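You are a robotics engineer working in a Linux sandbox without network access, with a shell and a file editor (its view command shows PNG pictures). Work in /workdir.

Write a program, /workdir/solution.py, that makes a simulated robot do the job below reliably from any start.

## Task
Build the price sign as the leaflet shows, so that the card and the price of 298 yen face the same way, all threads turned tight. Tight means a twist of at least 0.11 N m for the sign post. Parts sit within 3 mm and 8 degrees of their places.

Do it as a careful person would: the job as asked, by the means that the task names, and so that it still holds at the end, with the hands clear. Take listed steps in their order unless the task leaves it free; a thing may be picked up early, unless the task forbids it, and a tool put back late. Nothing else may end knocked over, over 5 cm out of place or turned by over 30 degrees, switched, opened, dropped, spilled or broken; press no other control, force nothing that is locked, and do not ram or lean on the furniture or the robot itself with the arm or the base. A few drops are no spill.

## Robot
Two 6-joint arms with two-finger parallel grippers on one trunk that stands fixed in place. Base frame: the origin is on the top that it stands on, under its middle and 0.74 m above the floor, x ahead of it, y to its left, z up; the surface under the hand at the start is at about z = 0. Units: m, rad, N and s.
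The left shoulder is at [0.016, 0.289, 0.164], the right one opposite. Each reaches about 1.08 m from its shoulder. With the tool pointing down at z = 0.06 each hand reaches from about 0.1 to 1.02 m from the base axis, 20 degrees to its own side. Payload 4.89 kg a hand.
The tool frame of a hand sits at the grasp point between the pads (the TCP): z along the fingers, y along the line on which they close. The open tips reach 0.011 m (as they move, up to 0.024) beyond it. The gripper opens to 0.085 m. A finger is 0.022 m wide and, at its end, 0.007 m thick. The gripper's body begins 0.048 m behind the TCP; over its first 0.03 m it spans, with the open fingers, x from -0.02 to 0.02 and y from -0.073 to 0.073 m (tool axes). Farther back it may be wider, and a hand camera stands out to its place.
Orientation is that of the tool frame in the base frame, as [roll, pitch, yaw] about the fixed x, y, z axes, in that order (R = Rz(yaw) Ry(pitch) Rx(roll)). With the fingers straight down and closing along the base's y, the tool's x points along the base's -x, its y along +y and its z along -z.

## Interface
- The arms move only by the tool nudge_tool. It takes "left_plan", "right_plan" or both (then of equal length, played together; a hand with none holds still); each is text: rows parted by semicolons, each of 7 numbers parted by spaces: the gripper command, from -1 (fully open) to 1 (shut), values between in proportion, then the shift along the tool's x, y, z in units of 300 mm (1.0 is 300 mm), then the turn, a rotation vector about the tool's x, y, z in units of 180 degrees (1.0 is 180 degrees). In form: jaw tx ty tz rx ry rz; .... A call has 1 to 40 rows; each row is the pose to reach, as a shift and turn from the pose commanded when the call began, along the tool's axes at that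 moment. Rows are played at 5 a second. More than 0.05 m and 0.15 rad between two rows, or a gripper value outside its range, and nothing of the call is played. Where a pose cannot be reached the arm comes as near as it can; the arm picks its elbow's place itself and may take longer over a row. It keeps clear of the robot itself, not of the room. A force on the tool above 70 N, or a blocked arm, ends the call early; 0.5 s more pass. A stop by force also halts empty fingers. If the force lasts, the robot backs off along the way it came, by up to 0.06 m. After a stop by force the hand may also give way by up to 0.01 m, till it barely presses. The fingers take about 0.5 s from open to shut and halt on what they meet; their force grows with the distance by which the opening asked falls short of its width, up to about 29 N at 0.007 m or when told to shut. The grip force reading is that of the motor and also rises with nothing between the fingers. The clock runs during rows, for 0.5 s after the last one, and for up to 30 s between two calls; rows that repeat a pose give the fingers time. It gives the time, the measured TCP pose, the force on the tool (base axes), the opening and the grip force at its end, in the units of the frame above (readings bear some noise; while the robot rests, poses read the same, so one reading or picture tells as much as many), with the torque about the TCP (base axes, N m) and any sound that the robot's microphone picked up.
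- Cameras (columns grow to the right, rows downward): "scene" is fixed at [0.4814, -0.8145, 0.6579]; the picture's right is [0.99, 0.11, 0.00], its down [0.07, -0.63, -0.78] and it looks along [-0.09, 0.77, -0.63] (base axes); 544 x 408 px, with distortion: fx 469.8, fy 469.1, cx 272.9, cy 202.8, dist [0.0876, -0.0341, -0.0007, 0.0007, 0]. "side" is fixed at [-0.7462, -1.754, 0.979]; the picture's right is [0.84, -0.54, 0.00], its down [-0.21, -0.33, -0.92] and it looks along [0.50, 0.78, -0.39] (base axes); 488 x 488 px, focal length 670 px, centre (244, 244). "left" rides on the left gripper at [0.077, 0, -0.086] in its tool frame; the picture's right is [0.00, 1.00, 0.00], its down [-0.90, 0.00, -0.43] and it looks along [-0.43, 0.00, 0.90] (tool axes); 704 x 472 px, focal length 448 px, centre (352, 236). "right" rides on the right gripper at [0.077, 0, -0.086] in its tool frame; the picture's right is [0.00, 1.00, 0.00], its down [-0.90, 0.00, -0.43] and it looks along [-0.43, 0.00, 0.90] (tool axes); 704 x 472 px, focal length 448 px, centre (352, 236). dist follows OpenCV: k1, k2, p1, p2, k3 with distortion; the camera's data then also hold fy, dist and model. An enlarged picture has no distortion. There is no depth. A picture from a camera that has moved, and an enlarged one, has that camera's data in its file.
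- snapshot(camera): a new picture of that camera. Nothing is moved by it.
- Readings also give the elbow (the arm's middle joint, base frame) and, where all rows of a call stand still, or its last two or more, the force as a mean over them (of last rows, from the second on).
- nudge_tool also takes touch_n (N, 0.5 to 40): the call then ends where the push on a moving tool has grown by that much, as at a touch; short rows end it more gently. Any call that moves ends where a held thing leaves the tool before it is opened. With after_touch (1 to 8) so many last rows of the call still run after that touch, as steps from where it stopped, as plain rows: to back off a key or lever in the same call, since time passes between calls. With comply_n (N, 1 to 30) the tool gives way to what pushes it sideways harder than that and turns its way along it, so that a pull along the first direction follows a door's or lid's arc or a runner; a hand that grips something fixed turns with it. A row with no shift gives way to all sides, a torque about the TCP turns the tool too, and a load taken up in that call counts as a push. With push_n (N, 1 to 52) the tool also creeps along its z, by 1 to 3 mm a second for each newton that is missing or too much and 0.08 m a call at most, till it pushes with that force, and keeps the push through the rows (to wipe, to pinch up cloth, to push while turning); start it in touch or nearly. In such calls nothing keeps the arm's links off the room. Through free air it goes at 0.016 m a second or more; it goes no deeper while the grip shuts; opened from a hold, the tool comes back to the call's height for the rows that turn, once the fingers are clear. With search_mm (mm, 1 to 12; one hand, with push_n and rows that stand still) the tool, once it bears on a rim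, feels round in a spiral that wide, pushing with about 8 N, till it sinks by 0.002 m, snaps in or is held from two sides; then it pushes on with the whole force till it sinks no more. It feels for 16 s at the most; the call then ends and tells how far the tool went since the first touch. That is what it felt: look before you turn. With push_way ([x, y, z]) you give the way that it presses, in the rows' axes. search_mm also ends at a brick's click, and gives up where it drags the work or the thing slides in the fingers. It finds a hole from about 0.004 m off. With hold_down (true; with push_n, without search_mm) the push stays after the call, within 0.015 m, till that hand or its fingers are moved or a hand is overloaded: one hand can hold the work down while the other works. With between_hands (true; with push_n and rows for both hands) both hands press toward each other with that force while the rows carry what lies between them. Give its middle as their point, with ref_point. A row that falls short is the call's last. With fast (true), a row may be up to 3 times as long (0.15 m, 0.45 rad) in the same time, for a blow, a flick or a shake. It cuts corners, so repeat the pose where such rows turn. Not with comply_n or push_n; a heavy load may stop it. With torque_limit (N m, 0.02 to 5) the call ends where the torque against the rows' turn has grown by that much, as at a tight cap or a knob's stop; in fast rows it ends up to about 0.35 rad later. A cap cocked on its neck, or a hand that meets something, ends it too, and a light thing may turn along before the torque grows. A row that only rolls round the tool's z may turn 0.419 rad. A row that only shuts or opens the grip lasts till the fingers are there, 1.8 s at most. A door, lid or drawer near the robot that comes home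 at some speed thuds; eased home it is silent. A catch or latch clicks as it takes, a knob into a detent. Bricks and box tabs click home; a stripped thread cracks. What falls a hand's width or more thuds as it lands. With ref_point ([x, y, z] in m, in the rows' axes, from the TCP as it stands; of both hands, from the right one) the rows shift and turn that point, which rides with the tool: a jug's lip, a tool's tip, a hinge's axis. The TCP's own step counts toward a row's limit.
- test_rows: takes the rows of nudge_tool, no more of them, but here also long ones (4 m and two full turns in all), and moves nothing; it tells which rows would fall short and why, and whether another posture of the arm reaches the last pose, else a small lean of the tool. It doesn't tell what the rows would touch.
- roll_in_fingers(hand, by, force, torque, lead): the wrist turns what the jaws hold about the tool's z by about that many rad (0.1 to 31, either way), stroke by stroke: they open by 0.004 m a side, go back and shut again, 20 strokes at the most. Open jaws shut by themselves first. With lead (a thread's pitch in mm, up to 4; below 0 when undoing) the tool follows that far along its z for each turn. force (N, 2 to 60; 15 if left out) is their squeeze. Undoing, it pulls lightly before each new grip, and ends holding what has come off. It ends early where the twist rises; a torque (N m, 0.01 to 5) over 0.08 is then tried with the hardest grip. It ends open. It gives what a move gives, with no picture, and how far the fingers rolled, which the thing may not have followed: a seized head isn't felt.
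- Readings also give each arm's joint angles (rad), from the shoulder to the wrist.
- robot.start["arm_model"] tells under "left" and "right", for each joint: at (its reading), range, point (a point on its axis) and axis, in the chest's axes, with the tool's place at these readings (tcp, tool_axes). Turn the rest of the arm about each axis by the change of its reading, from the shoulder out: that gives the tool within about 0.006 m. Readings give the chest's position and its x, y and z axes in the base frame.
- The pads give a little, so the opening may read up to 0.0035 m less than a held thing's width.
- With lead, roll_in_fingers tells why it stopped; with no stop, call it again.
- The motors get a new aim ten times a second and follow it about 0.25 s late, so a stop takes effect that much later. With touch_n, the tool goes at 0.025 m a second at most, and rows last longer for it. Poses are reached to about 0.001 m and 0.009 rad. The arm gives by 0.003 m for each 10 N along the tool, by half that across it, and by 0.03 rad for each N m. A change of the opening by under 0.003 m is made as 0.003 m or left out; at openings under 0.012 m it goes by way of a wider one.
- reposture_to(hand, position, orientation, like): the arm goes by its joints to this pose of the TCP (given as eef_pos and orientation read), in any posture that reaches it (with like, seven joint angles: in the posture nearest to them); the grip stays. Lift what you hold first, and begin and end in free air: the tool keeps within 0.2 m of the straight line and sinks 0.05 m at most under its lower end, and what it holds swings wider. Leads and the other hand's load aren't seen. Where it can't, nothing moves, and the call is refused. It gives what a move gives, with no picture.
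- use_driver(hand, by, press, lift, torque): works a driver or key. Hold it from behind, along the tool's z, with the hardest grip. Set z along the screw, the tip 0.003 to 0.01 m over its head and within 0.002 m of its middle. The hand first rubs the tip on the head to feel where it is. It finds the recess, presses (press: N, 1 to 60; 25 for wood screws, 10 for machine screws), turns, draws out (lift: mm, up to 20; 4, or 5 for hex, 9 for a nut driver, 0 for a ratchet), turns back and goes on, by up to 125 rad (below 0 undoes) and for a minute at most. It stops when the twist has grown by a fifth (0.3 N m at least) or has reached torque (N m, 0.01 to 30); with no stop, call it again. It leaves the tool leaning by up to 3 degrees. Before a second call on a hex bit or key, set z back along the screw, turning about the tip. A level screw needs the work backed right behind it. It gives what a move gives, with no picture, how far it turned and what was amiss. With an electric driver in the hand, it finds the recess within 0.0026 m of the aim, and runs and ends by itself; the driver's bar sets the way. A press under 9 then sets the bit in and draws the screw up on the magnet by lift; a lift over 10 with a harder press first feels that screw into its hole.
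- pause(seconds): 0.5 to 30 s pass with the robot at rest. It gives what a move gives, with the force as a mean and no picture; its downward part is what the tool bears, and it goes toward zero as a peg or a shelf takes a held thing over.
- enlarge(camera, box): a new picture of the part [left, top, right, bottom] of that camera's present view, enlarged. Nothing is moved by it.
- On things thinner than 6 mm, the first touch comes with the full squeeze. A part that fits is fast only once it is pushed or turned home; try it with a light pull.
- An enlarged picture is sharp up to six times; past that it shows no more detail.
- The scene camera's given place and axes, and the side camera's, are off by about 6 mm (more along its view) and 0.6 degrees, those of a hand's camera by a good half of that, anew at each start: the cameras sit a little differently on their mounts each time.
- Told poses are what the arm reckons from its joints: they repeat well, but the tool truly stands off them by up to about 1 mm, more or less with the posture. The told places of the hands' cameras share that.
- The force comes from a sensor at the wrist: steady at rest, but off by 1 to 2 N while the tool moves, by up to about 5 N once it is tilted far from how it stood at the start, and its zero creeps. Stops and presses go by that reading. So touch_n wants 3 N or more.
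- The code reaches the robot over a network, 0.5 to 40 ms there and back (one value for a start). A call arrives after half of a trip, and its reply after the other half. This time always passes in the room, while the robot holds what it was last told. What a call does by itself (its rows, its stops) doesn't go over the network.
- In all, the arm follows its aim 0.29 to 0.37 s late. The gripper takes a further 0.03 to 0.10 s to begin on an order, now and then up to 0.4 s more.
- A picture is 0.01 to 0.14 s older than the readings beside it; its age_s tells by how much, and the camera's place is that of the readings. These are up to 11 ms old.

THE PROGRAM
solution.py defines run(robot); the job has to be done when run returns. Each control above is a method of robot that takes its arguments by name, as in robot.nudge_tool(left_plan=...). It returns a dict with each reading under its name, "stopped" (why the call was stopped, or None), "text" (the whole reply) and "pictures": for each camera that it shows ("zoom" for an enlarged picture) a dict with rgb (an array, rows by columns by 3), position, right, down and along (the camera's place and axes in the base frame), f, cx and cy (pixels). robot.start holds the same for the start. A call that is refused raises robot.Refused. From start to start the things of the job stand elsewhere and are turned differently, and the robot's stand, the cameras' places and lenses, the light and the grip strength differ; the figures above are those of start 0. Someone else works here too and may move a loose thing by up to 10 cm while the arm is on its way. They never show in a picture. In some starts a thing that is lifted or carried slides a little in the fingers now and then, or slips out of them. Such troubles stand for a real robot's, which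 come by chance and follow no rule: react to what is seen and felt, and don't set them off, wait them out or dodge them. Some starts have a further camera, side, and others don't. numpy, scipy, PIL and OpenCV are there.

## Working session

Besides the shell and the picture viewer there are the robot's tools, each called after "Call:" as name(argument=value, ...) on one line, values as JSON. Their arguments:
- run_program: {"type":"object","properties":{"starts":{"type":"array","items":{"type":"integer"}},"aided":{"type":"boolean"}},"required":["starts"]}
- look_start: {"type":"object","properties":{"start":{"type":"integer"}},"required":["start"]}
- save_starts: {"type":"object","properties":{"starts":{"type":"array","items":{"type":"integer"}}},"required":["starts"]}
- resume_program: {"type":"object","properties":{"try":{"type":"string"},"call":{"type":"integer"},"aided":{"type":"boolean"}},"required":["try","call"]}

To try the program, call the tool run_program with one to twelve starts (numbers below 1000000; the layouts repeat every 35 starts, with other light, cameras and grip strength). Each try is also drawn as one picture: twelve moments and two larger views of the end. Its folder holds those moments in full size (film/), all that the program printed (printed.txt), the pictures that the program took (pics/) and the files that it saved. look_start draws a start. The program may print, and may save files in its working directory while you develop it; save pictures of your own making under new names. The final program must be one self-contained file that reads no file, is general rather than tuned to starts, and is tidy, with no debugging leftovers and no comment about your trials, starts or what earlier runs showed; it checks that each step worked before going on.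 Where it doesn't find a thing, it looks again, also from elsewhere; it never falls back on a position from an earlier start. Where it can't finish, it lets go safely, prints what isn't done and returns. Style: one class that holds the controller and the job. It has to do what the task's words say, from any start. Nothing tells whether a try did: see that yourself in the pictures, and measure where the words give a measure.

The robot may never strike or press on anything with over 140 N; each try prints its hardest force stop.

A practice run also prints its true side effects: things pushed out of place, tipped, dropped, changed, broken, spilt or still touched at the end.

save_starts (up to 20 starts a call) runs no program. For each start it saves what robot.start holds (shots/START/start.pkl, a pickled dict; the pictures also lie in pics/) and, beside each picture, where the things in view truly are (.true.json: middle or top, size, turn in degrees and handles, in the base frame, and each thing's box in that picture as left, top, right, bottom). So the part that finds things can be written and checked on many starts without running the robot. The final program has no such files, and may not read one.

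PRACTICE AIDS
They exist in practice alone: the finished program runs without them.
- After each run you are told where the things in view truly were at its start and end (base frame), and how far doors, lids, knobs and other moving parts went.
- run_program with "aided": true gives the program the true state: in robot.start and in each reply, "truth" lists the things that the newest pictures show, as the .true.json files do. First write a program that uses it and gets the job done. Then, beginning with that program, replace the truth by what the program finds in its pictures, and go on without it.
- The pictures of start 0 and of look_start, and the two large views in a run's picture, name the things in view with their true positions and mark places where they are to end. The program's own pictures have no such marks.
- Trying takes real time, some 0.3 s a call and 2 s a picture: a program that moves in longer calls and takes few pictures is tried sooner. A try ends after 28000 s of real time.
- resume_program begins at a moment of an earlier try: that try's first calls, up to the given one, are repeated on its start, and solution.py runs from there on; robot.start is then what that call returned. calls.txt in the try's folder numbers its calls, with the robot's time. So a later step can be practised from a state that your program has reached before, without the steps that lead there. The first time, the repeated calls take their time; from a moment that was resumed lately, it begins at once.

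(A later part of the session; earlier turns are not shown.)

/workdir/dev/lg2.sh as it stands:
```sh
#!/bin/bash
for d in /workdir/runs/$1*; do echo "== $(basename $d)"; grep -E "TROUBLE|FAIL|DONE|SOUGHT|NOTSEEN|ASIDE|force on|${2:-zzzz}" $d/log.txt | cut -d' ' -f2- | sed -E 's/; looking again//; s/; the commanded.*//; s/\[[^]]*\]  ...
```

Call:
run_program(starts=[200,201,202,203,204,205], aided=true)

```text
start 200: the program ran to its end; ended at 596 s after 180 calls; force stops 0; side effects: none; picture: runs/031_start200/film.png
truly, at the start (base frame, m): spacer tube middle [0.506, -0.483, 0.026], turned 27.0 degrees; red end cap middle [0.122, -0.154, 0.013], turned 100.0 degrees; spacer tube middle [0.198, -0.125, 0.026], turned 103.0 degrees; red end cap middle [0.184, -0.19, 0.013], turned -116.0 degrees; black price rail middle [0.148, 0.244, 0.011], turned 136.0 degrees; red card rail middle [0.263, -0.291, 0.011], turned 96.0 degrees; yen tile middle [0.309, 0.327, 0.034], turned -91.0 degrees; eight tile middle [0.308, 0.227, 0.034], turned -91.0 degrees; two tile middle [0.307, 0.177, 0.034], turned -91.0 degrees; nine tile middle [0.306, 0.127, 0.034], turned -91.0 degrees; croquette card middle [0.466, 0.209, 0.051], turned -126.0 degrees; orange offer flag middle [0.344, -0.553, 0.033], turned 164.0 degrees; sign post middle [0.386, -0.377, 0.088], turned 112.0 degrees; sign post middle [0.416, -0.451, 0.088], turned 112.0 degrees; price sign leaflet middle [0.645, -0.322, 0.133], turned -89.0 degrees; card rack middle [0.467, 0.208, 0.01], turned -126.0 degrees
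truly, at the end (base frame, m): spacer tube middle [0.506, -0.483, 0.026], turned 27.0 degrees; red end cap middle [0.122, -0.154, 0.013], turned 100.0 degrees; spacer tube middle [0.198, -0.125, 0.026], turned 103.0 degrees; red end cap middle [0.184, -0.19, 0.013], turned -116.0 degrees; black price rail middle [0.148, 0.244, 0.011], turned 136.0 degrees; red card rail middle [0.263, -0.291, 0.011], turned 96.0 degrees; eight tile middle [0.308, 0.227, 0.034], turned -91.0 degrees; two tile middle [0.307, 0.177, 0.034], turned -91.0 degrees; nine tile middle [0.306, 0.127, 0.034], turned -91.0 degrees; croquette card middle [0.467, 0.206, 0.051], turned -126.0 degrees; orange offer flag middle [0.344, -0.553, 0.033], turned 164.0 degrees; sign post middle [0.386, -0.377, 0.088], turned 112.0 degrees; sign post middle [0.416, -0.451, 0.088], turned 112.0 degrees; tasting cup middle [0.344, -0.88, 0.025], turned 90.0 degrees; tasting cup middle [0.262, -0.88, 0.025], turned 90.0 degrees; tasting cup middle [0.426, -0.88, 0.025], turned 90.0 degrees

start 201: the program ran to its end; ended at 740 s after 217 calls; force stops 0; side effects: none; picture: runs/031_start201/film.png
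truly, at the start (base frame, m): spacer tube middle [0.342, -0.105, 0.026], turned -179.0 degrees; red end cap middle [0.198, -0.188, 0.013], turned 33.0 degrees; spacer tube middle [0.341, -0.332, 0.026], turned -125.0 degrees; red end cap middle [0.223, -0.404, 0.013], turned -107.0 degrees; black price rail middle [0.163, 0.251, 0.011], turned 115.0 degrees; red card rail middle [0.194, -0.004, 0.011], turned -50.0 degrees; yen tile middle [0.285, 0.464, 0.034], turned -92.0 degrees; eight tile middle [0.282, 0.364, 0.034], turned -92.0 degrees; two tile middle [0.281, 0.314, 0.034], turned -92.0 degrees; nine tile middle [0.279, 0.264, 0.034], turned -92.0 degrees; croquette card middle [0.482, 0.279, 0.051], turned -99.0 degrees; orange offer flag middle [0.273, -0.219, 0.033], turned -55.0 degrees; sign post middle [0.414, -0.143, 0.088], turned 89.0 degrees; sign post middle [0.413, -0.223, 0.088], turned 89.0 degrees; price sign leaflet middle [0.623, -0.106, 0.133], turned -81.0 degrees; card rack middle [0.483, 0.278, 0.01], turned -99.0 degrees
truly, at the end (base frame, m): spacer tube middle [0.342, -0.105, 0.026], turned -179.0 degrees; red end cap middle [0.198, -0.188, 0.013], turned 33.0 degrees; spacer tube middle [0.341, -0.332, 0.026], turned -125.0 degrees; red end cap middle [0.223, -0.404, 0.013], turned -107.0 degrees; black price rail middle [0.163, 0.251, 0.011], turned 115.0 degrees; red card rail middle [0.194, -0.004, 0.011], turned -50.0 degrees; yen tile middle [0.285, 0.464, 0.034], turned -92.0 degrees; eight tile middle [0.282, 0.364, 0.034], turned -92.0 degrees; two tile middle [0.281, 0.314, 0.034], turned -92.0 degrees; nine tile middle [0.279, 0.264, 0.034], turned -92.0 degrees; croquette card middle [0.485, 0.28, 0.051], turned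 -99.0 degrees; orange offer flag middle [0.273, -0.219, 0.033], turned -55.0 degrees; sign post middle [0.414, -0.143, 0.088], turned 89.0 degrees; sign post middle [0.413, -0.223, 0.088], turned 89.0 degrees; tasting cup middle [0.344, -0.73, 0.025], turned 90.0 degrees; tasting cup middle [0.262, -0.73, 0.025], turned 90.0 degrees

start 202: the program ran to its end; ended at 699 s after 198 calls; force stops 0; side effects: none; picture: runs/031_start202/film.png
truly, at the start (base frame, m): spacer tube middle [0.28, -0.135, 0.026], turned 2.0 degrees; red end cap middle [0.185, -0.322, 0.013], turned 103.0 degrees; spacer tube middle [0.279, -0.192, 0.026], turned -44.0 degrees; red end cap middle [0.396, -0.386, 0.013], turned -101.0 degrees; black price rail middle [0.226, 0.189, 0.011], turned 93.0 degrees; red card rail middle [0.113, -0.124, 0.011], turned 105.0 degrees; yen tile middle [0.332, 0.44, 0.034], turned -86.0 degrees; eight tile middle [0.34, 0.34, 0.034], turned -86.0 degrees; two tile middle [0.344, 0.291, 0.034], turned -86.0 degrees; nine tile middle [0.348, 0.241, 0.034], turned -86.0 degrees; croquette card middle [0.524, 0.237, 0.051], turned -58.0 degrees; orange offer flag middle [0.236, -0.475, 0.033], turned -116.0 degrees; sign post middle [0.475, -0.141, 0.088], turned 91.0 degrees; sign post middle [0.477, -0.221, 0.088], turned 91.0 degrees; price sign leaflet middle [0.639, -0.143, 0.133], turned -86.0 degrees; peg block middle [0.476, -0.181, 0.012], turned -89.0 degrees
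truly, at the end (base frame, m): spacer tube middle [0.28, -0.135, 0.026], turned 2.0 degrees; red end cap middle [0.185, -0.322, 0.013], turned 103.0 degrees; spacer tube middle [0.279, -0.192, 0.026], turned -44.0 degrees; red end cap middle [0.396, -0.386, 0.013], turned -101.0 degrees; black price rail middle [0.226, 0.189, 0.011], turned 93.0 degrees; red card rail middle [0.113, -0.124, 0.011], turned 105.0 degrees; yen tile middle [0.332, 0.44, 0.034], turned -86.0 degrees; eight tile middle [0.34, 0.34, 0.034], turned -86.0 degrees; two tile middle [0.344, 0.291, 0.034], turned -86.0 degrees; nine tile middle [0.348, 0.241, 0.034], turned -86.0 degrees; croquette card middle [0.536, 0.253, 0.051], turned -50.0 degrees; orange offer flag middle [0.236, -0.475, 0.033], turned -116.0 degrees; sign post middle [0.475, -0.141, 0.088], turned 91.0 degrees; sign post middle [0.477, -0.221, 0.088], turned 91.0 degrees; tasting cup middle [0.344, -0.78, 0.025], turned 90.0 degrees; tasting cup middle [0.262, -0.78, 0.025], turned 90.0 degrees

start 203: the program ran to its end; ended at 271 s after 96 calls; force stops 0; side effects: none; picture: runs/031_start203/film.png
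truly, at the start (base frame, m): spacer tube middle [0.403, -0.272, 0.026], turned 100.0 degrees; red end cap middle [0.282, -0.216, 0.013], turned -89.0 degrees; spacer tube middle [0.47, -0.067, 0.026], turned -119.0 degrees; red end cap middle [0.131, -0.278, 0.013], turned 35.0 degrees; black price rail middle [0.233, 0.063, 0.011], turned -85.0 degrees; red card rail middle [0.141, -0.077, 0.011], turned -82.0 degrees; yen tile middle [0.305, 0.436, 0.034], turned -89.0 degrees; eight tile middle [0.307, 0.336, 0.034], turned -89.0 degrees; two tile middle [0.308, 0.286, 0.034], turned -89.0 degrees; nine tile middle [0.31, 0.236, 0.034], turned -89.0 degrees; croquette card middle [0.496, 0.256, 0.051], turned -125.0 degrees; orange offer flag middle [0.215, -0.181, 0.033], turned 1.0 degrees; sign post middle [0.475, -0.193, 0.088], turned 103.0 degrees; sign post middle [0.493, -0.271, 0.088], turned 103.0 degrees; price sign leaflet middle [0.654, -0.251, 0.133], turned -93.0 degrees; peg block middle [0.484, -0.232, 0.012], turned -77.0 degrees
truly, at the end (base frame, m): spacer tube middle [0.403, -0.272, 0.026], turned 100.0 degrees; red end cap middle [0.282, -0.216, 0.013], turned -89.0 degrees; spacer tube middle [0.47, -0.067, 0.026], turned -119.0 degrees; red end cap middle [0.131, -0.278, 0.013], turned 35.0 degrees; black price rail middle [0.233, 0.063, 0.011], turned -85.0 degrees; red card rail middle [0.141, -0.077, 0.011], turned -82.0 degrees; yen tile middle [0.305, 0.436, 0.034], turned -89.0 degrees; eight tile middle [0.307, 0.336, 0.034], turned -89.0 degrees; two tile middle [0.308, 0.286, 0.034], turned -89.0 degrees; nine tile middle [0.31, 0.236, 0.034], turned -89.0 degrees; croquette card middle [0.501, 0.253, 0.051], turned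 -126.0 degrees; orange offer flag middle [0.215, -0.181, 0.033], turned 1.0 degrees; sign post middle [0.475, -0.193, 0.088], turned 103.0 degrees; sign post middle [0.493, -0.271, 0.088], turned 103.0 degrees; tasting cup middle [0.344, -0.78, 0.025], turned 90.0 degrees; tasting cup middle [0.262, -0.78, 0.025], turned 90.0 degrees

start 204: the program ran to its end; ended at 859 s after 205 calls; force stops 0; side effects: none; picture: runs/031_start204/film.png
truly, at the start (base frame, m): spacer tube middle [0.145, -0.175, 0.026], turned -44.0 degrees; red end cap middle [0.198, -0.311, 0.013], turned -62.0 degrees; spacer tube middle [0.279, -0.266, 0.026], turned 6.0 degrees; red end cap middle [0.234, -0.378, 0.013], turned -24.0 degrees; black price rail middle [0.243, 0.103, 0.011], turned 89.0 degrees; red card rail middle [0.169, 0.033, 0.011], turned 93.0 degrees; yen tile middle [0.306, 0.41, 0.034], turned -89.0 degrees; eight tile middle [0.308, 0.31, 0.034], turned -89.0 degrees; two tile middle [0.309, 0.26, 0.034], turned -89.0 degrees; nine tile middle [0.31, 0.21, 0.034], turned -89.0 degrees; croquette card middle [0.427, 0.286, 0.051], turned -60.0 degrees; orange offer flag middle [0.395, -0.52, 0.033], turned -115.0 degrees; sign post middle [0.373, -0.206, 0.088], turned 104.0 degrees; sign post middle [0.392, -0.284, 0.088], turned 104.0 degrees; price sign leaflet middle [0.637, -0.187, 0.133], turned -83.0 degrees; peg block middle [0.382, -0.245, 0.012], turned -76.0 degrees
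truly, at the end (base frame, m): spacer tube middle [0.145, -0.175, 0.026], turned -44.0 degrees; red end cap middle [0.198, -0.311, 0.013], turned -62.0 degrees; spacer tube middle [0.279, -0.266, 0.026], turned 6.0 degrees; red end cap middle [0.234, -0.378, 0.013], turned -24.0 degrees; black price rail middle [0.243, 0.103, 0.011], turned 89.0 degrees; red card rail middle [0.169, 0.033, 0.011], turned 93.0 degrees; yen tile middle [0.314, 0.418, 0.034], turned -87.0 degrees; eight tile middle [0.319, 0.318, 0.034], turned -87.0 degrees; two tile middle [0.322, 0.268, 0.034], turned -87.0 degrees; nine tile middle [0.324, 0.219, 0.034], turned -87.0 degrees; croquette card middle [0.433, 0.224, 0.022], turned -69.0 degrees; orange offer flag middle [0.395, -0.52, 0.033], turned -115.0 degrees; sign post middle [0.373, -0.206, 0.088], turned 104.0 degrees; sign post middle [0.392, -0.284, 0.088], turned 104.0 degrees; tasting cup middle [0.344, -0.78, 0.025], turned 90.0 degrees; tasting cup middle [0.262, -0.78, 0.025], turned 90.0 degrees

start 205: the program ran to its end; ended at 1059 s after 256 calls; force stops 0; side effects: none; picture: runs/031_start205/film.png
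truly, at the start (base frame, m): spacer tube middle [0.428, -0.112, 0.026], turned 144.0 degrees; red end cap middle [0.142, -0.061, 0.013], turned -153.0 degrees; spacer tube middle [0.357, -0.431, 0.026], turned -126.0 degrees; red end cap middle [0.238, -0.238, 0.013], turned 175.0 degrees; black price rail middle [0.204, 0.306, 0.011], turned 110.0 degrees; red card rail middle [0.233, -0.003, 0.011], turned -99.0 degrees; yen tile middle [0.314, 0.462, 0.034], turned -87.0 degrees; eight tile middle [0.32, 0.362, 0.034], turned -87.0 degrees; two tile middle [0.322, 0.312, 0.034], turned -87.0 degrees; nine tile middle [0.325, 0.262, 0.034], turned -87.0 degrees; croquette card middle [0.431, 0.357, 0.051], turned -100.0 degrees; orange offer flag middle [0.196, -0.371, 0.033], turned -90.0 degrees; sign post middle [0.367, -0.217, 0.088], turned 104.0 degrees; sign post middle [0.387, -0.294, 0.088], turned 104.0 degrees; price sign leaflet middle [0.591, -0.093, 0.133], turned -90.0 degrees; card rack middle [0.432, 0.357, 0.01], turned -100.0 degrees
truly, at the end (base frame, m): spacer tube middle [0.428, -0.112, 0.026], turned 144.0 degrees; red end cap middle [0.142, -0.061, 0.013], turned -153.0 degrees; spacer tube middle [0.357, -0.431, 0.026], turned -126.0 degrees; red end cap middle [0.238, -0.238, 0.013], turned 175.0 degrees; black price rail middle [0.204, 0.306, 0.011], turned 110.0 degrees; red card rail middle [0.236, -0.004, 0.011], turned -100.0 degrees; yen tile middle [0.314, 0.462, 0.034], turned -87.0 degrees; eight tile middle [0.32, 0.362, 0.034], turned -87.0 degrees; two tile middle [0.322, 0.312, 0.034], turned -87.0 degrees; nine tile middle [0.325, 0.262, 0.034], turned -87.0 degrees; croquette card middle [0.195, 0.09, 0.002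], turned 82.0 degrees; orange offer flag middle [0.196, -0.371, 0.033], turned -90.0 degrees; sign post middle [0.367, -0.217, 0.088], turned 104.0 degrees; sign post middle [0.387, -0.294, 0.088], turned 104.0 degrees; tasting cup middle [0.344, -0.73, 0.025], turned 90.0 degrees; tasting cup middle [0.262, -0.73, 0.025], turned 90.0 degrees
```

```bash
cd /workdir/dev; N=34 W=170 ./lg2.sh 031 "SCOOP|LAY|carryplan|before|after|text|true card|laid|scooped|held|RECOVERED|STOP|read "
```

```text
== 031_start200
v23 read 1.00/47 1.00/43 1.00/43 [0.29, 0.43, 0.47, 0.43, 0.45]
v24 read 0.96/183 [0.27]
v26 RECOVERED te [-2.1 -2.3 -29.9] tilt 1
v26 ! card: DROPPED row 3 from 0.13
v28 SOUGHT card -> [0.467 0.206 0.006] up 1.00 on card rack te [-0.3 -0.6 0.0] tilt 0
v29 read 1.00/182 [0.27]
v31 RECOVERED te [-2.1 -1.3 -30.1] tilt 0
v31 ! card: DROPPED row 8 from 0.15
v35 SOUGHT card -> [0.454 0.132 0.002] up 0.00 te [-0.5 0.0 -1.2] tilt 90
v36 read 1.00/148 [0.25]
v36 SCOOP [0.454 0.132 0.002] [ 0. -1.  0.] read True
v36 LAY
v36   carryplan 0s
v36   before l [547.6 182.3 24.8] F[-0.0, -1.0, 0.0] o0.0 r [432.6 27.4 24.4] F[0.0, -0.0, 1.0] o0.0
v36   after l [504.5 229.0 45.3] F[5.0, 7.0, 1.0] o0.0 r [398.9 83.3 44.2] F[-4.0, -7.0, 1.0] o0.0
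v36   text None
v36   true card [0.451 0.157 0.022] 90
v36   laid [0.452 0.156 0.022]
v39 SOUGHT card -> [0.417 0.186 0.022] up -0.01 te [0.1 -0.3 -0.2] tilt 90
v40 read 0.95/148 [0.24]
v40   scooped l [473.7 144.7 124.8] F[-0.0, -1.0, -0.0] o4.0 r [320.8 -749.1 419.1] F[0.0, -0.0, -1.0] o85.2
v41   held te [-0.3 -0.1 -8.3] tilt 54
v48 RECOVERED te [-0.1 0.3 -29.6] tilt 0
v53 DONE cpu 220
== 031_start201
v16 read 1.00/43 1.00/43 1.00/43 [0.28, 0.43, 0.46, 0.39, 0.44]
v17 read 0.99/186 [0.29]
v19 RECOVERED te [-1.3 -1.2 -29.9] tilt 1
v19 ! card: DROPPED row 9 from 0.17
v22 SOUGHT card -> [0.354 0.142 0.025] up -0.26 te [-0.4 -0.9 -0.2] tilt 76
v23 read 0.99/148 [0.0]
v23 SCOOP [0.354 0.142 0.025] [ 0.01  0.97 -0.26] read False
v23 LAY
v23   carryplan 0s
v23   before l [394.1 241.5 33.4] F[1.0, 1.0, 1.0] o0.0 r [410.8 50.1 33.8] F[0.0, -0.0, 0.0] o0.0
v23   after l [445.7 312.9 42.0] F[0.0, 1.0, -0.0] o0.0 r [468.6 150.0 44.8] F[1.0, -0.0, 1.0] o0.0
v23   text None
v23   true card [0.419 0.186 0.022] 92
v23   laid [0.457 0.231 0.022]
v26 SOUGHT card -> [0.375 0.179 0.013] up 0.14 te [-0.1 0.4 -0.5] tilt 98
v27 read 1.00/148 [0.0]
v27 LAY
v27   carryplan 0s
v27   before l [402.9 281.5 34.8] F[-0.0, -0.0, -0.0] o0.0 r [430.2 90.7 42.7] F[-0.0, 0.0, 0.0] o0.0
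v27   after l [447.4 317.1 43.1] F[-1.0, 4.0, 4.0] o0.0 r [472.4 146.9 47.4] F[-2.0, -7.0, 14.0] o0.0
v27   text None
v27   true card [0.454 0.226 0.022] 90
v27   laid [0.459 0.232 0.022]
v29 SOUGHT card -> [0.409 0.212 0.023] up 0.00 te [0.7 0.8 0.2] tilt 90
v30 read 1.00/148 [0.0]
v30   scooped l [321.5 749.6 419.4] F[0.0, 0.0, -0.0] o0.0 r [428.4 216.1 124.7] F[0.0, -0.0, -1.0] o3.9
v31   held te [1.3 -0.9 -10.6] tilt 54
v37 read 0.97/183 [0.29]
v39 RECOVERED te [-0.5 3.3 -30.0] tilt 3
v39 ! card: DROPPED row 7 from 0.15
v43 SOUGHT card -> [0.375 0.27  0.012] up 0.15 te [0.3 1.0 0.7] tilt 97
v44 read 1.00/148 [0.0]
v44 SCOOP [0.375 0.27  0.012] [0.   0.99 0.15] read False
v44 LAY
== 031_start202
v16 read 1.00/43 1.00/43 1.00/47 [0.28, 0.42, 0.46, 0.4, 0.44]
v17 read 1.00/188 [0.3]
v19 RECOVERED te [0.5 -2.1 -29.9] tilt 1
v19 ! card: DROPPED row 9 from 0.16
v23 SOUGHT card -> [0.393 0.113 0.014] up -0.14 te [0.3 -0.1 0.2] tilt 82
v24 read 1.00/148 [0.0]
v24 SCOOP [0.393 0.113 0.014] [ 0.01  0.99 -0.14] read False
v24 LAY
v24   carryplan 0s
v24   before l [405.8 219.6 28.1] F[0.0, -0.0, 1.0] o0.0 r [469.1 36.8 26.8] F[0.0, 0.0, 0.0] o0.0
v24   after l [490.1 309.7 43.7] F[-2.0, 2.0, 7.0] o0.0 r [532.1 150.1 41.8] F[0.0, 0.0, 0.0] o0.0
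v24   text None
v24   true card [0.47  0.171 0.013] 97
v24   laid [0.511 0.229 0.022]
v27 SOUGHT card -> [0.426 0.157 0.005] up 0.16 te [0.4 0.6 0.5] tilt 99
v28 read 0.97/148 [0.0]
v28 LAY
v28   carryplan 0s
v28   before l [430.4 260.5 35.0] F[-0.0, -0.0, 1.0] o0.0 r [498.9 80.1 29.2] F[-0.0, 1.0, 1.0] o0.0
v28   after l [489.8 314.3 43.6] F[0.0, 2.0, 5.0] o0.0 r [531.8 153.1 41.3] F[-0.0, -1.0, 2.0] o0.0
v28   text None
v28   true card [0.495 0.213 0.024] 98
v28   laid [0.511 0.234 0.022]
v30 SOUGHT card -> [0.454 0.193 0.008] up 0.18 te [0.4 0.5 0.1] tilt 100
v31 read 0.99/148 [0.0]
v31 LAY
v31   carryplan 0s
v31   before l [464.2 295.6 45.5] F[0.0, 0.0, 0.0] o0.0 r [523.6 111.4 28.9] F[0.0, 1.0, 1.0] o0.0
v31   after l [487.2 325.1 44.3] F[-4.0, 7.0, 2.0] o0.0 r [558.0 159.5 42.7] F[3.0, -8.0, 2.0] o0.0
v31   text None
v31   true card [0.522 0.242 0.022] 90
v31   laid [0.522 0.243 0.022]
v33 SOUGHT card -> [0.478 0.229 0.023] up 0.00 te [0.9 0.7 1.3] tilt 90
v34 read 1.00/140 [0.0]
== 031_start203
v16 read 1.00/43 1.00/43 1.00/43 [0.28, 0.44, 0.47, 0.39, 0.43]
v17 read 0.90/183 [0.29]
v19 RECOVERED te [0.0 -2.1 -29.8] tilt 1
v19 ! card: DROPPED row 2 from 0.11
v21 SOUGHT card -> [0.497 0.255 0.006] up 1.00 on card rack te [0.3 0.6 0.0] tilt 0
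v22 read 1.00/184 [0.3]
v24 RECOVERED te [-0.5 -1.2 -30.2] tilt 0
v24 ! card: DROPPED row 5 from 0.13
v27 SOUGHT card -> [0.499 0.255 0.006] up 1.00 on card rack te [-0.5 -0.0 -0.0] tilt 0
v28 read 1.00/182 [0.3]
v30 RECOVERED te [-1.1 -0.0 -29.7] tilt 0
v35 DONE cpu 98
== 031_start204
v16 read 1.00/43 0.97/43 1.00/43 [0.27, 0.43, 0.45, 0.38, 0.42]
v17 read 0.67/187 [0.25]
v19 RECOVERED te [0.0 -1.6 -29.9] tilt 1
v19 ! card: DROPPED row 6 from 0.14
v23 SOUGHT card -> [0.371 0.216 0.022] up 0.00 te [0.1 0.0 0.6] tilt 90
v24 read 1.00/132 [0.0]
v24 SCOOP [0.371 0.216 0.022] [-0.  1.  0.] read False
v24 LAY
v24   carryplan 0s
v24   before l [354.6 320.8 41.2] F[-0.0, -0.0, 1.0] o0.0 r [462.1 160.9 42.4] F[-1.0, -0.0, 0.0] o0.0
v24   after l [392.7 313.2 43.8] F[-7.0, 8.0, 10.0] o0.0 r [482.7 157.7 47.5] F[2.0, -8.0, 11.0] o0.0
v24   text None
v24   true card [0.438 0.235 0.022] 90
v24   laid [0.438 0.235 0.022]
v26 SOUGHT card -> [0.402 0.207 0.022] up 0.01 te [-0.1 0.9 -0.4] tilt 90
v27 read 1.00/148 [0.0]
v27 ! card: the fingers met something on their way under the card
v30 SOUGHT card -> [0.403 0.208 0.022] up -0.00 te [-0.4 0.0 -0.3] tilt 90
v31 read 1.00/148 [0.0]
v31 SCOOP [0.403 0.208 0.022] [-0.  1. -0.] read False
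v31 ! card: the fingers met something on their way under the card
v34 SOUGHT card -> [0.404 0.208 0.023] up 0.00 te [0.7 0.7 0.0] tilt 90
v35 read 1.00/148 [0.0]
v35 SCOOP [0.404 0.208 0.023] [0. 1. 0.] read False
v35 ! card: the fingers met something on their way under the card
v38 SOUGHT card -> [0.407 0.21  0.023] up -0.01 te [0.1 0.4 -0.4] tilt 90
v39 read 1.00/148 [0.0]
v39 SCOOP [0.407 0.21  0.023] [ 0.    1.   -0.01] read False
v39 ! card: the fingers met something on their way under the card
v42 SOUGHT card -> [0.408 0.21  0.023] up -0.01 te [-0.4 0.2 -0.4] tilt 90
v43 read 1.00/148 [0.0]
v43 SCOOP [0.408 0.21  0.023] [-0.    1.   -0.01] read False
v43 ! card: the fingers met something on their way under the card
v46 SOUGHT card -> [0.41  0.212 0.023] up -0.02 te [0.0 -0.0 0.1] tilt 90
== 031_start205
v16 read 1.00/43 0.95/43 1.00/43 [0.28, 0.42, 0.45, 0.39, 0.42]
v17 read 0.98/183 [0.24]
v19 RECOVERED te [-0.1 -1.4 -29.7] tilt 1
v19 ! card: DROPPED row 4 from 0.13
v21 SOUGHT card -> [0.433 0.357 0.006] up 1.00 on card rack te [-0.2 -1.6 0.0] tilt 3
v22 read 1.00/186 [0.29]
v24 RECOVERED te [-0.1 -2.4 -30.1] tilt 3
v24 ! card: DROPPED row 10 from 0.17
v27 SOUGHT card -> [0.293 0.174 0.023] up 0.03 te [-0.1 -0.1 0.1] tilt 90
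v28 read 1.00/143 [0.0]
v28 SCOOP [0.293 0.174 0.023] [0.   1.   0.03] read False
v28   scooped l [321.5 749.4 419.8] F[-0.0, -0.0, 0.0] o85.0 r [292.4 104.0 125.4] F[-2.0, -1.0, -2.0] o3.9
v29   held te [-2.4 0.6 -15.7] tilt 55
v31 ! card: NGT (out of reach)
v35 SOUGHT card -> [0.153 0.086 0.002] up 0.24 te [-0.7 -0.4 -0.0] tilt 76
v36 read 1.00/148 [0.0]
v36 SCOOP [0.153 0.086 0.002] [-0.    0.97  0.24] read False
v36 LAY
v36   carryplan 0s
v36   before l [198.1 178.0 51.5] F[0.0, 0.0, 2.0] o0.0 r [180.2 -14.8 32.7] F[-0.0, 1.0, 1.0] o0.0
v36   after l [455.0 359.3 57.8] F[2.0, 8.0, 2.0] o0.0 r [428.9 249.0 43.9] F[-3.0, -7.0, -1.0] o0.0
v36   text None
v36   true card [0.195 0.088 0.013] 76
v36   laid [0.442 0.304 0.022]
v40 SOUGHT card -> [0.152 0.093 0.002] up 0.24 te [-0.4 -0.5 -0.5] tilt 76
v41 read 1.00/133 [0.0]
v41 LAY
v41   carryplan 0s
v41   before l [195.7 186.0 60.7] F[0.0, 1.0, 1.0] o0.0 r [177.7 -7.8 32.3] F[-0.0, 0.0, 1.0] o0.0
v41   after l [454.0 357.8 65.7] F[2.0, 7.0, 2.0] o0.0 r [429.6 250.7 45.8] F[-1.0, -6.0, -1.0] o0.0
v41   text None
v41   true card [0.195 0.09  0.002] 90
v41   laid [0.442 0.304 0.022]
v45 SOUGHT card -> [0.151 0.095 0.002] up 0.24 te [-1.0 10.5 -1.9] tilt 90
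```

```bash
cd /workdir/dev; for s in 201 202 205; do echo == $s; grep -E "TROUBLE|FAIL|DONE|SOUGHT|SCOOP|LAY|true card|scooped|held|RECOVERED|STOP|before|after" ../runs/031_start$s/log.txt | cut -d' ' -f3- | tail -n +22 | cut -c1-130 | head -24; done; grep -E "STOP|confirm" ../runs/031_start204/log.txt | cut -c1-170| head -20; ls ../runs/031_start204 | tr '\n' ' ' | cut -c1-900; cat mont.py
```

```text
== 201
v44   before l [432.7 357.4 38.4] F[-0.0, 0.0, 0.0] o0.0 r [399.1 167.5 38.1] F[-1.0, -1.0, 0.0] o0.0
v44   after l [443.4 322.0 42.7] F[-0.0, 9.0, 2.0] o0.0 r [474.2 143.6 42.1] F[0.0, -7.0, 3.0] o0.0
v44   true card [0.459 0.233 0.022] 90
v46 SOUGHT card [0.414 0.227 0.022] -> [0.415 0.225 0.022] up 0.01 on None true-est [0.4 0.3 -0.2] tilt 90
v47   scooped l [322.1 749.7 419.0] F[0.0, 1.0, 0.0] o0.0 r [433.8 228.7 124.7] F[1.0, -2.0, -1.0] o3.9
v48   held true-est [1.5 0.4 -6.9] tilt 54
v56 RECOVERED true-est [-0.8 -1.5 -29.6] tilt 3
v61 DONE cpu 285
== 202
v38 SCOOP [0.479 0.228 0.022] [ 0.01  1.   -0.  ] read False
v38   scooped l [497.1 235.4 124.7] F[0.0, 1.0, 0.0] o4.0 r [320.1 -748.9 419.4] F[0.0, 1.0, 0.0] o85.2
v39   held true-est [0.2 0.1 -6.8] tilt 55
v47 RECOVERED true-est [-0.6 3.3 -29.2] tilt 3
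v47 TROUBLE card: DROPPED row 5 from 0.13
v49 SOUGHT card [0.517 0.225 0.   ] -> [0.537 0.252 0.006] up 1.00 on card rack true-est [-0.0 -2.1 -0.0] tilt 3
v52 RECOVERED true-est [0.2 -2.5 -29.7] tilt 3
v57 DONE cpu 296
== 205
v45 SOUGHT card [0.397 0.312 0.022] -> [0.151 0.095 0.002] up 0.24 on None true-est [-1.0 10.5 -1.9] tilt 90
v46 LAY
v46   before l [195.8 186.8 64.1] F[-0.0, 1.0, 2.0] o0.0 r [175.5 -5.5 32.0] F[-0.0, 0.0, 1.0] o0.0
v46   after l [453.9 356.5 68.1] F[1.0, 6.0, 2.0] o0.0 r [429.8 250.7 46.8] F[-1.0, -7.0, -0.0] o0.0
v46   true card [0.195 0.09  0.002] 90
v50 SOUGHT card [0.397 0.312 0.022] -> [0.151 0.095 0.002] up 0.24 on None true-est [-1.3 10.5 -1.7] tilt 90
v51 TROUBLE card: no finger gets under the card
v53 SOUGHT card [0.151 0.095 0.002] -> [0.149 0.096 0.013] up 0.00 on None true-est [1.2 10.9 1.6] tilt 90
v54 SCOOP [0.238 0.084 0.013] [ 0.13 -0.99 -0.  ] read True
v54 LAY
v54 TROUBLE card: the two hands find no way to lift the card
v56 SOUGHT card [0.238 0.084 0.013] -> [0.15  0.096 0.002] up 0.24 on None true-est [-1.0 10.8 -0.6] tilt 90
v57 SCOOP [0.15  0.096 0.002] [-0.    0.97  0.24] read False
v57 LAY
v57 TROUBLE card: the left arm did not get there (out of reach)
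v59 SOUGHT card [0.15  0.096 0.002] -> [0.149 0.096 0.002] up 0.24 on None true-est [-1.4 10.9 -0.4] tilt 90
v60 SCOOP [0.149 0.096 0.002] [-0.    0.97  0.24] read False
v60 LAY
v60 TROUBLE card: the left arm did not get there (out of reach)
v62 SOUGHT card [0.149 0.096 0.002] -> [0.149 0.096 0.002] up 0.24 on None true-est [-0.6 10.9 -0.2] tilt 90
v63 SCOOP [0.149 0.096 0.002] [-0.    0.97  0.24] read False
v63 LAY
v63 TROUBLE card: the left arm did not get there (out of reach)
v65 SOUGHT card [0.149 0.096 0.002] -> [0.15  0.096 0.002] up 0.24 on None true-est [-0.8 10.8 -0.4] tilt 90
100 c47 v20   confirm foot ok 1.00/121 w1.00 doubt [0.1 0.1] [-0.3 0.4] true-est [-0.0 0.1 0.5] tilt 0
100 c47 v20   confirm card rack NO 0.00/0 w0.00 doubt [2.0 2.0] [-0.0 0.0] 
106 c49 v21   confirm card rack NO 0.67/110 w0.30 doubt [0.1 0.1] [0.4 0.3] true-est [0.5 0.6 0.0] tilt 0
106 c49 v21   confirm card rack NO 0.67/110 w0.30 doubt [0.1 0.1] [0.0 -0.0] true-est [0.5 0.6 0.0] tilt 0
106 c49 v21   confirm card rack NO 0.24/56 w0.00 doubt [2.0 0.4] [0.0 -0.1] true-est [55.1 -70.6 0.0] tilt 0
106 c49 v21   confirm card rack NO 0.20/66 w0.00 doubt [2.0 0.2] [0.0 -0.1] true-est [29.4 -70.5 0.0] tilt 0
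112 c51 v22   confirm card rack NO 0.60/198 w0.23 doubt [0.1 0.1] [0.5 0.4] true-est [0.5 0.5 0.0] tilt 0
112 c51 v22   confirm card rack NO 0.60/198 w0.23 doubt [0.1 0.1] [-0.0 -0.0] true-est [0.5 0.5 0.0] tilt 0
112 c51 v22   confirm card rack NO 0.28/160 w0.00 doubt [0.1 0.4] [0.0 0.1] true-est [-68.2 -70.6 0.0] tilt 0
112 c51 v22   confirm card rack NO 0.11/135 w0.00 doubt [2.0 0.4] [-0.0 0.1] true-est [-52.8 -70.6 0.0] tilt 0
117 c53 v23   confirm card rack ok 0.68/260 w0.33 doubt [0.1 0.1] [0.6 0.3] 
197 c71 v25   confirm card rack ok 0.75/80 w0.38 doubt [0.2 0.1] [-3.5 1.5] true-est [0.8 -0.3 0.0] tilt 0
255 c83 v28   confirm foot ok 0.98/119 w1.00 doubt [0.1 0.1] [-0.2 0.7] true-est [0.2 -0.6 0.5] tilt 0
255 c83 v28   confirm card rack NO 0.00/0 w0.00 doubt [2.0 2.0] [0.0 0.0] 
262 c85 v29   confirm card rack ok 0.84/81 w0.50 doubt [0.1 0.1] [0.2 0.0] true-est [0.6 -0.3 0.0] tilt 0
334 c98 v32   confirm foot ok 1.00/119 w1.00 doubt [0.1 0.1] [0.2 -0.4] true-est [-0.1 -0.2 0.5] tilt 0
334 c98 v32   confirm card rack NO 0.00/0 w0.00 doubt [2.0 2.0] [0.0 0.0] 
340 c100 v33   confirm card rack ok 0.66/82 w0.38 doubt [0.1 0.2] [-0.0 0.2] true-est [0.6 -0.5 0.0] tilt 0
412 c113 v36   confirm foot ok 1.00/119 w1.00 doubt [0.1 0.1] [0.4 0.0] true-est [-0.5 -0.3 0.5] tilt 0
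412 c113 v36   confirm card rack NO 0.00/0 w0.00 doubt [2.0 2.0] [0.0 0.0] 
calls.txt film film.png lay025.png log.txt pics printed.txt solution.py v000_survey.pkl v000_survey.png v001_survey.pkl v001_survey.png v002_survey.pkl v002_survey.png v003_survey.pkl v003_survey.png v004_survey.pkl v004_survey.png v005_survey.pkl v005_survey.png v006_survey.pkl v006_survey.png v007_survey.pkl v007_survey.png v008_survey.pkl v008_survey.png v009_survey.pkl v009_survey.png v010_survey.pkl v010_survey.png v011_survey.pkl v011_survey.png v012_survey.pkl v012_survey.png v013_survey.pkl v013_survey.png v014_survey.pkl v014_survey.png v015_survey.pkl v015_survey.png v016_read.pkl v016_read.png v017_read.pkl v017_read.png v018_card_look.pkl v018_card_look.png v019_card_look.pkl v019_card_look.png v020_holder.pkl v020_holder.png v021_holder.pkl v021_holder.png v022_holder.pkl v022_holder.png v023_holder.pkl v023_holder.png v024_read.pkl v024_read.png v025_holder.pkl v025_holder.
import sys, cv2, numpy as np
def montage(out, files, cols=2, size=None, label=True):
    ims=[]
    for f in files:
        im=cv2.imread(f) if isinstance(f,str) else f.copy()
        if size is None: size=(im.shape[1],im.shape[0])
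        im=cv2.resize(im,size,interpolation=cv2.INTER_AREA if im.shape[1]>size[0] else cv2.INTER_CUBIC)
        if label and isinstance(f,str): cv2.putText(im,f.split('/')[-1][:-4],(4,16),0,0.55,(255,0,255),1)
        ims.append(im)
    while len(ims)%cols: ims.append(np.zeros_like(ims[0]))
    cv2.imwrite(out,np.vstack([np.hstack(ims[i:i+cols]) for i in range(0,len(ims),cols)]))
if __name__=='__main__':
    a=sys.argv[1:]
    size=None
    if 'x' in a[2] and a[2][0].isdigit(): size=tuple(int(v) for v in a.pop(2).split('x'))
    montage(a[0],a[2:],int(a[1]),size)
```

View /workdir/runs/031_start204/film.png

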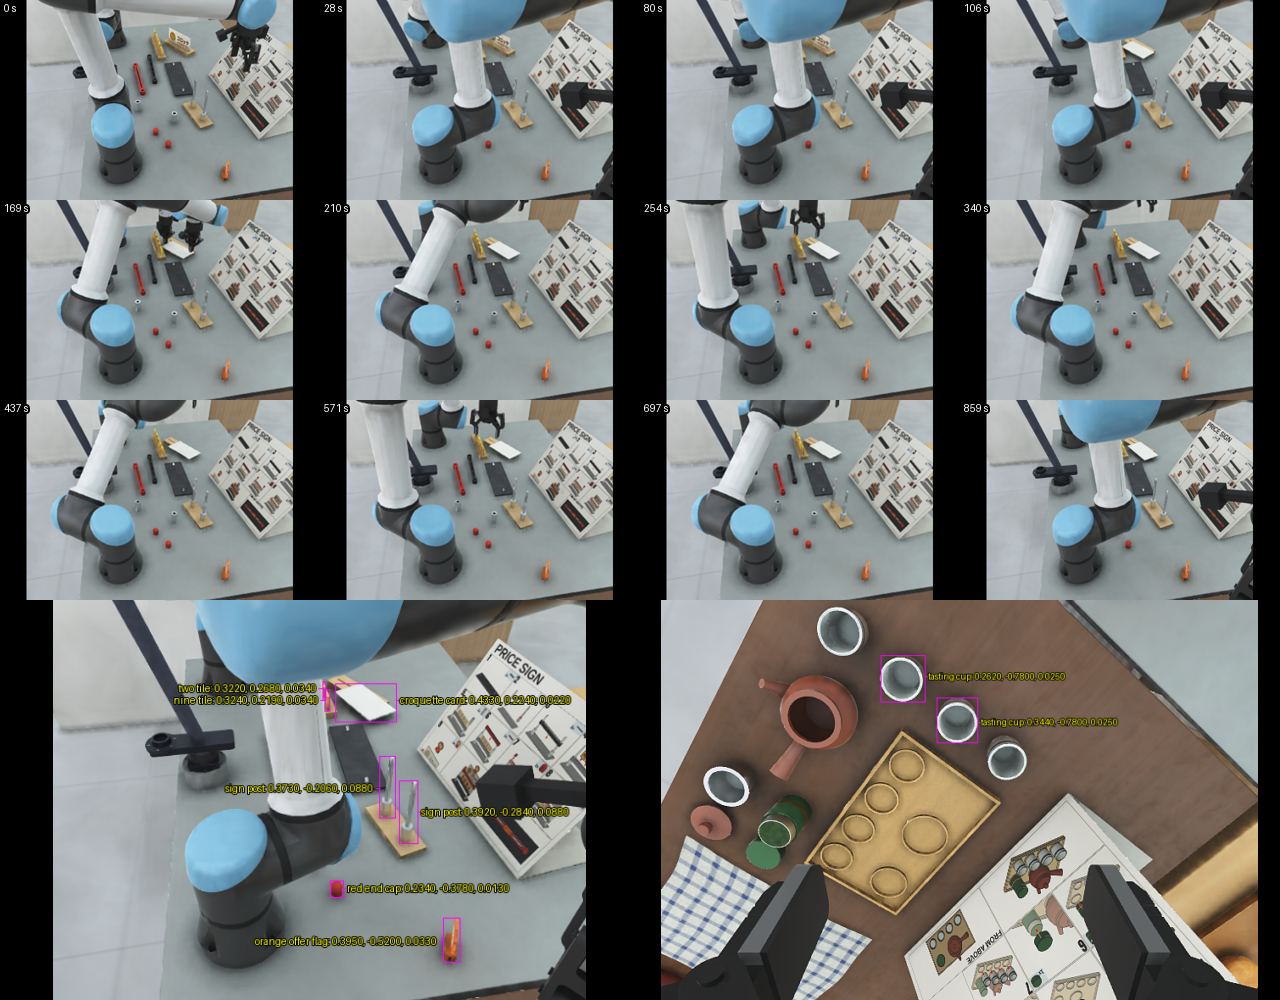

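```bash
cd /workdir/dev; cat t46.py; cat off.py | head -60; R=../runs/031_start204; grep -n "nudge" $R/calls.txt | sed -n 1,3p | cut -c1-200; rm -f m1.png; python3 mont.py m1.png 2 640x430 $R/v026*.png $R/v030*.png ../runs/031_start205/v035*.png ../runs/031_start205/v045*.png
```

```text
from t31 import *
import re
for run in ('028_start108','028_start114','028_start124','028_start136','029_start157'):
    r=Plan(run); ns=[int(f.split('/v')[-1][:3]) for f in r.files if 'cardfell' in f] or [192,193,194]
    vs=[r.at(n) for n in ns[:3]]; r.held=dict.fromkeys(HANDS); p=r.get('card'); t=time.time(); T=r.target('card')
    tr=[x for v in vs for x in v.truth if x.name=='card']; p.pose=flat(*tr[-1].centre[:2]+0.05); p.holder=None
    fits=sorted(r.sightings(vs,p,[],0.15+0.04*len(vs)),key=lambda f:-f.rating*(f.count>25))
    print(run,len(vs),'%.0fs'%(time.time()-t),tr and round(tr[-1].tilt))
    for f in fits[:2]: print('    %.2f %.2f/%d'%(f.rating,f.share,f.count),'up %.2f'%f.pose[2,2],tr and mm(moved(f.pose,[0,0,.045])-tr[-1].centre))
    p.pose=fits[0].pose; p.is_read=False; p.pinch=PINCHES['card'][0]
    for v in vs:
        if r.read_print(v,p): print('    read',p.is_read,p.pose[2,1:3]); break
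    print('    scoop',[bool(r.scoop_way(p,q)) for q in r.readings(p)])
    t=time.time()
    try:
        poses,tools=r.carry_plan(p); print('    carry',len(poses),poses[0][:3,3],poses[-1][:3,3],'%.0f'%np.degrees(wrapped(heading(poses[-1])-heading(poses[0]))),[round(min(r.body_gap(h,q@tools[h],0,q@tools[OTHER[h]]) for q in poses),3) for h in HANDS],'%.0fs'%(time.time()-t))
    except Trouble as e: print('   ',e,'%.0fs'%(time.time()-t))
"""Offline harness: rebuilds views from saved pictures."""
import sys,pickle,glob,time; sys.path[:0]=['/workdir/dev']
from lib import *
from mont import montage
np.set_printoptions(precision=2,suppress=True,linewidth=220)
RUNS=sorted(glob.glob('/workdir/runs/013_*'))+[d for d in sorted(glob.glob('/workdir/runs/016_*')) if not d.endswith('start1')]
class Off(SignBuilder):
    def __init__(s,d,cal=True):
        s.d=d; s.mounts=dict.fromkeys(HANDS,CAMERA); s.greys=dict.fromkeys(HANDS,np.full(3,140.)); s.things=[]; s.held=dict.fromkeys(HANDS); s.sign=None
        s.files=[f for f in sorted(glob.glob(d+'/v*.pkl')) if 'hand' in pickle.load(open(f,'rb'))]
        if cal:
            import os
            if cal!='new' and os.path.exists(d+'/cal.pk'): s.mounts,s.greys=pickle.load(open(d+'/cal.pk','rb')); return
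            vs=[s.load(f) for f in s.files if 'survey' in f or 'fing' in f]
            s.cal={h:s.calibrate(h,[v for v in vs if v.hand==h]) for h in HANDS}
            pickle.dump((s.mounts,s.greys),open(d+'/cal.pk','wb'))
    def tool(s,h): return s.p['tool'] if h==s.p['hand'] else s.p['aims'][h]
    def opening(s,h): return s.p['opening'] if h==s.p['hand'] else s.p.get('other_opening',0.085)
    def load(s,f):
        s.p=p=pickle.load(open(f,'rb')); p['rgb']=cv2.imread(f[:-4]+'.png')[:,:,::-1]
        h=p['hand']; v=s.view_from(h,p['tool'],p['aims'][OTHER[h]],p['opening']); v.rgb=p['rgb'].astype(np.float32); v.f=p['f']; v.centre=np.array([p['cx'],p['cy']])-0.5; v.p=p; v.name=f.split('/')[-1][:-4]; v.truth=[t for t in map(true_thing,p['truth'] or []) if t]; return v
    def views(s,pat): return [s.load(f) for f in s.files if pat in f.split('/')[-1]]
    def draw(s,v,kind,pose,things=(),im=None,col=(0,255,0),k=2):
        if im is None: im=cv2.resize(v.rgb[:,:,::-1].astype(np.uint8),None,fx=k,fy=k,interpolation=cv2.INTER_CUBIC)
        for tint,pts,ways in s.edges(v,kind,pose,list(things)):
            for u in s.project(v,moved(pose,pts)): cv2.circle(im,tuple(int(a) for a in ((u+0.5)*k-0.5)*16),16,col,-1,cv2.LINE_AA,4)
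        return im
class Run(Off):
    """State as the program had it at a saved picture."""
    def __init__(s,d): super().__init__(d if '/' in d else '/workdir/runs/'+d,cal=False)
    def at(s,n):
        v=s.load([f for f in s.files if '/v%03d_'%n in f][0]); p=v.p; s.mounts,s.greys=p['mounts'],p['greys']
        s.things=[Record(**t) for t in p['things']]
        for t in s.things:
            t.is_read=True; t.home=None
            t.pinch=Record(**t.pinch) if getattr(t,'pinch',None) else PINCHES.get(t.kind,[None])[0]
            t.holder=next((x for x in s.things if x.name==t.holder),None) if t.holder else None
        s.held=dict.fromkeys(HANDS); s.part=None
        if p['held']: s.part=s.held[p['busy']]=min([t for t in s.things if t.name==p['held']['name']],key=lambda t:np.abs(t.pose-p['held']['pose']).sum())
        s.sign=s.things[0] if s.things else None; return v
    def get(s,name): return [t for t in s.things if t.name==name][0]
    def show(s,v,things,k=1,box=None,poses={}):
        im=None
        for t in things: im=s.draw(v,t.kind,poses.get(t.name,t.pose),[x for x in s.things if x is not t],im,k=k)
        if im is None: im=cv2.resize(v.rgb[:,:,::-1].astype(np.uint8),None,fx=k,fy=k)
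        cv2.putText(im,v.name,(4,16),0,0.55,(255,0,255),1); return im
1:1 1.8 s nudge_tool
2:2 3.6 s nudge_tool
3:3 7.6 s nudge_tool
```

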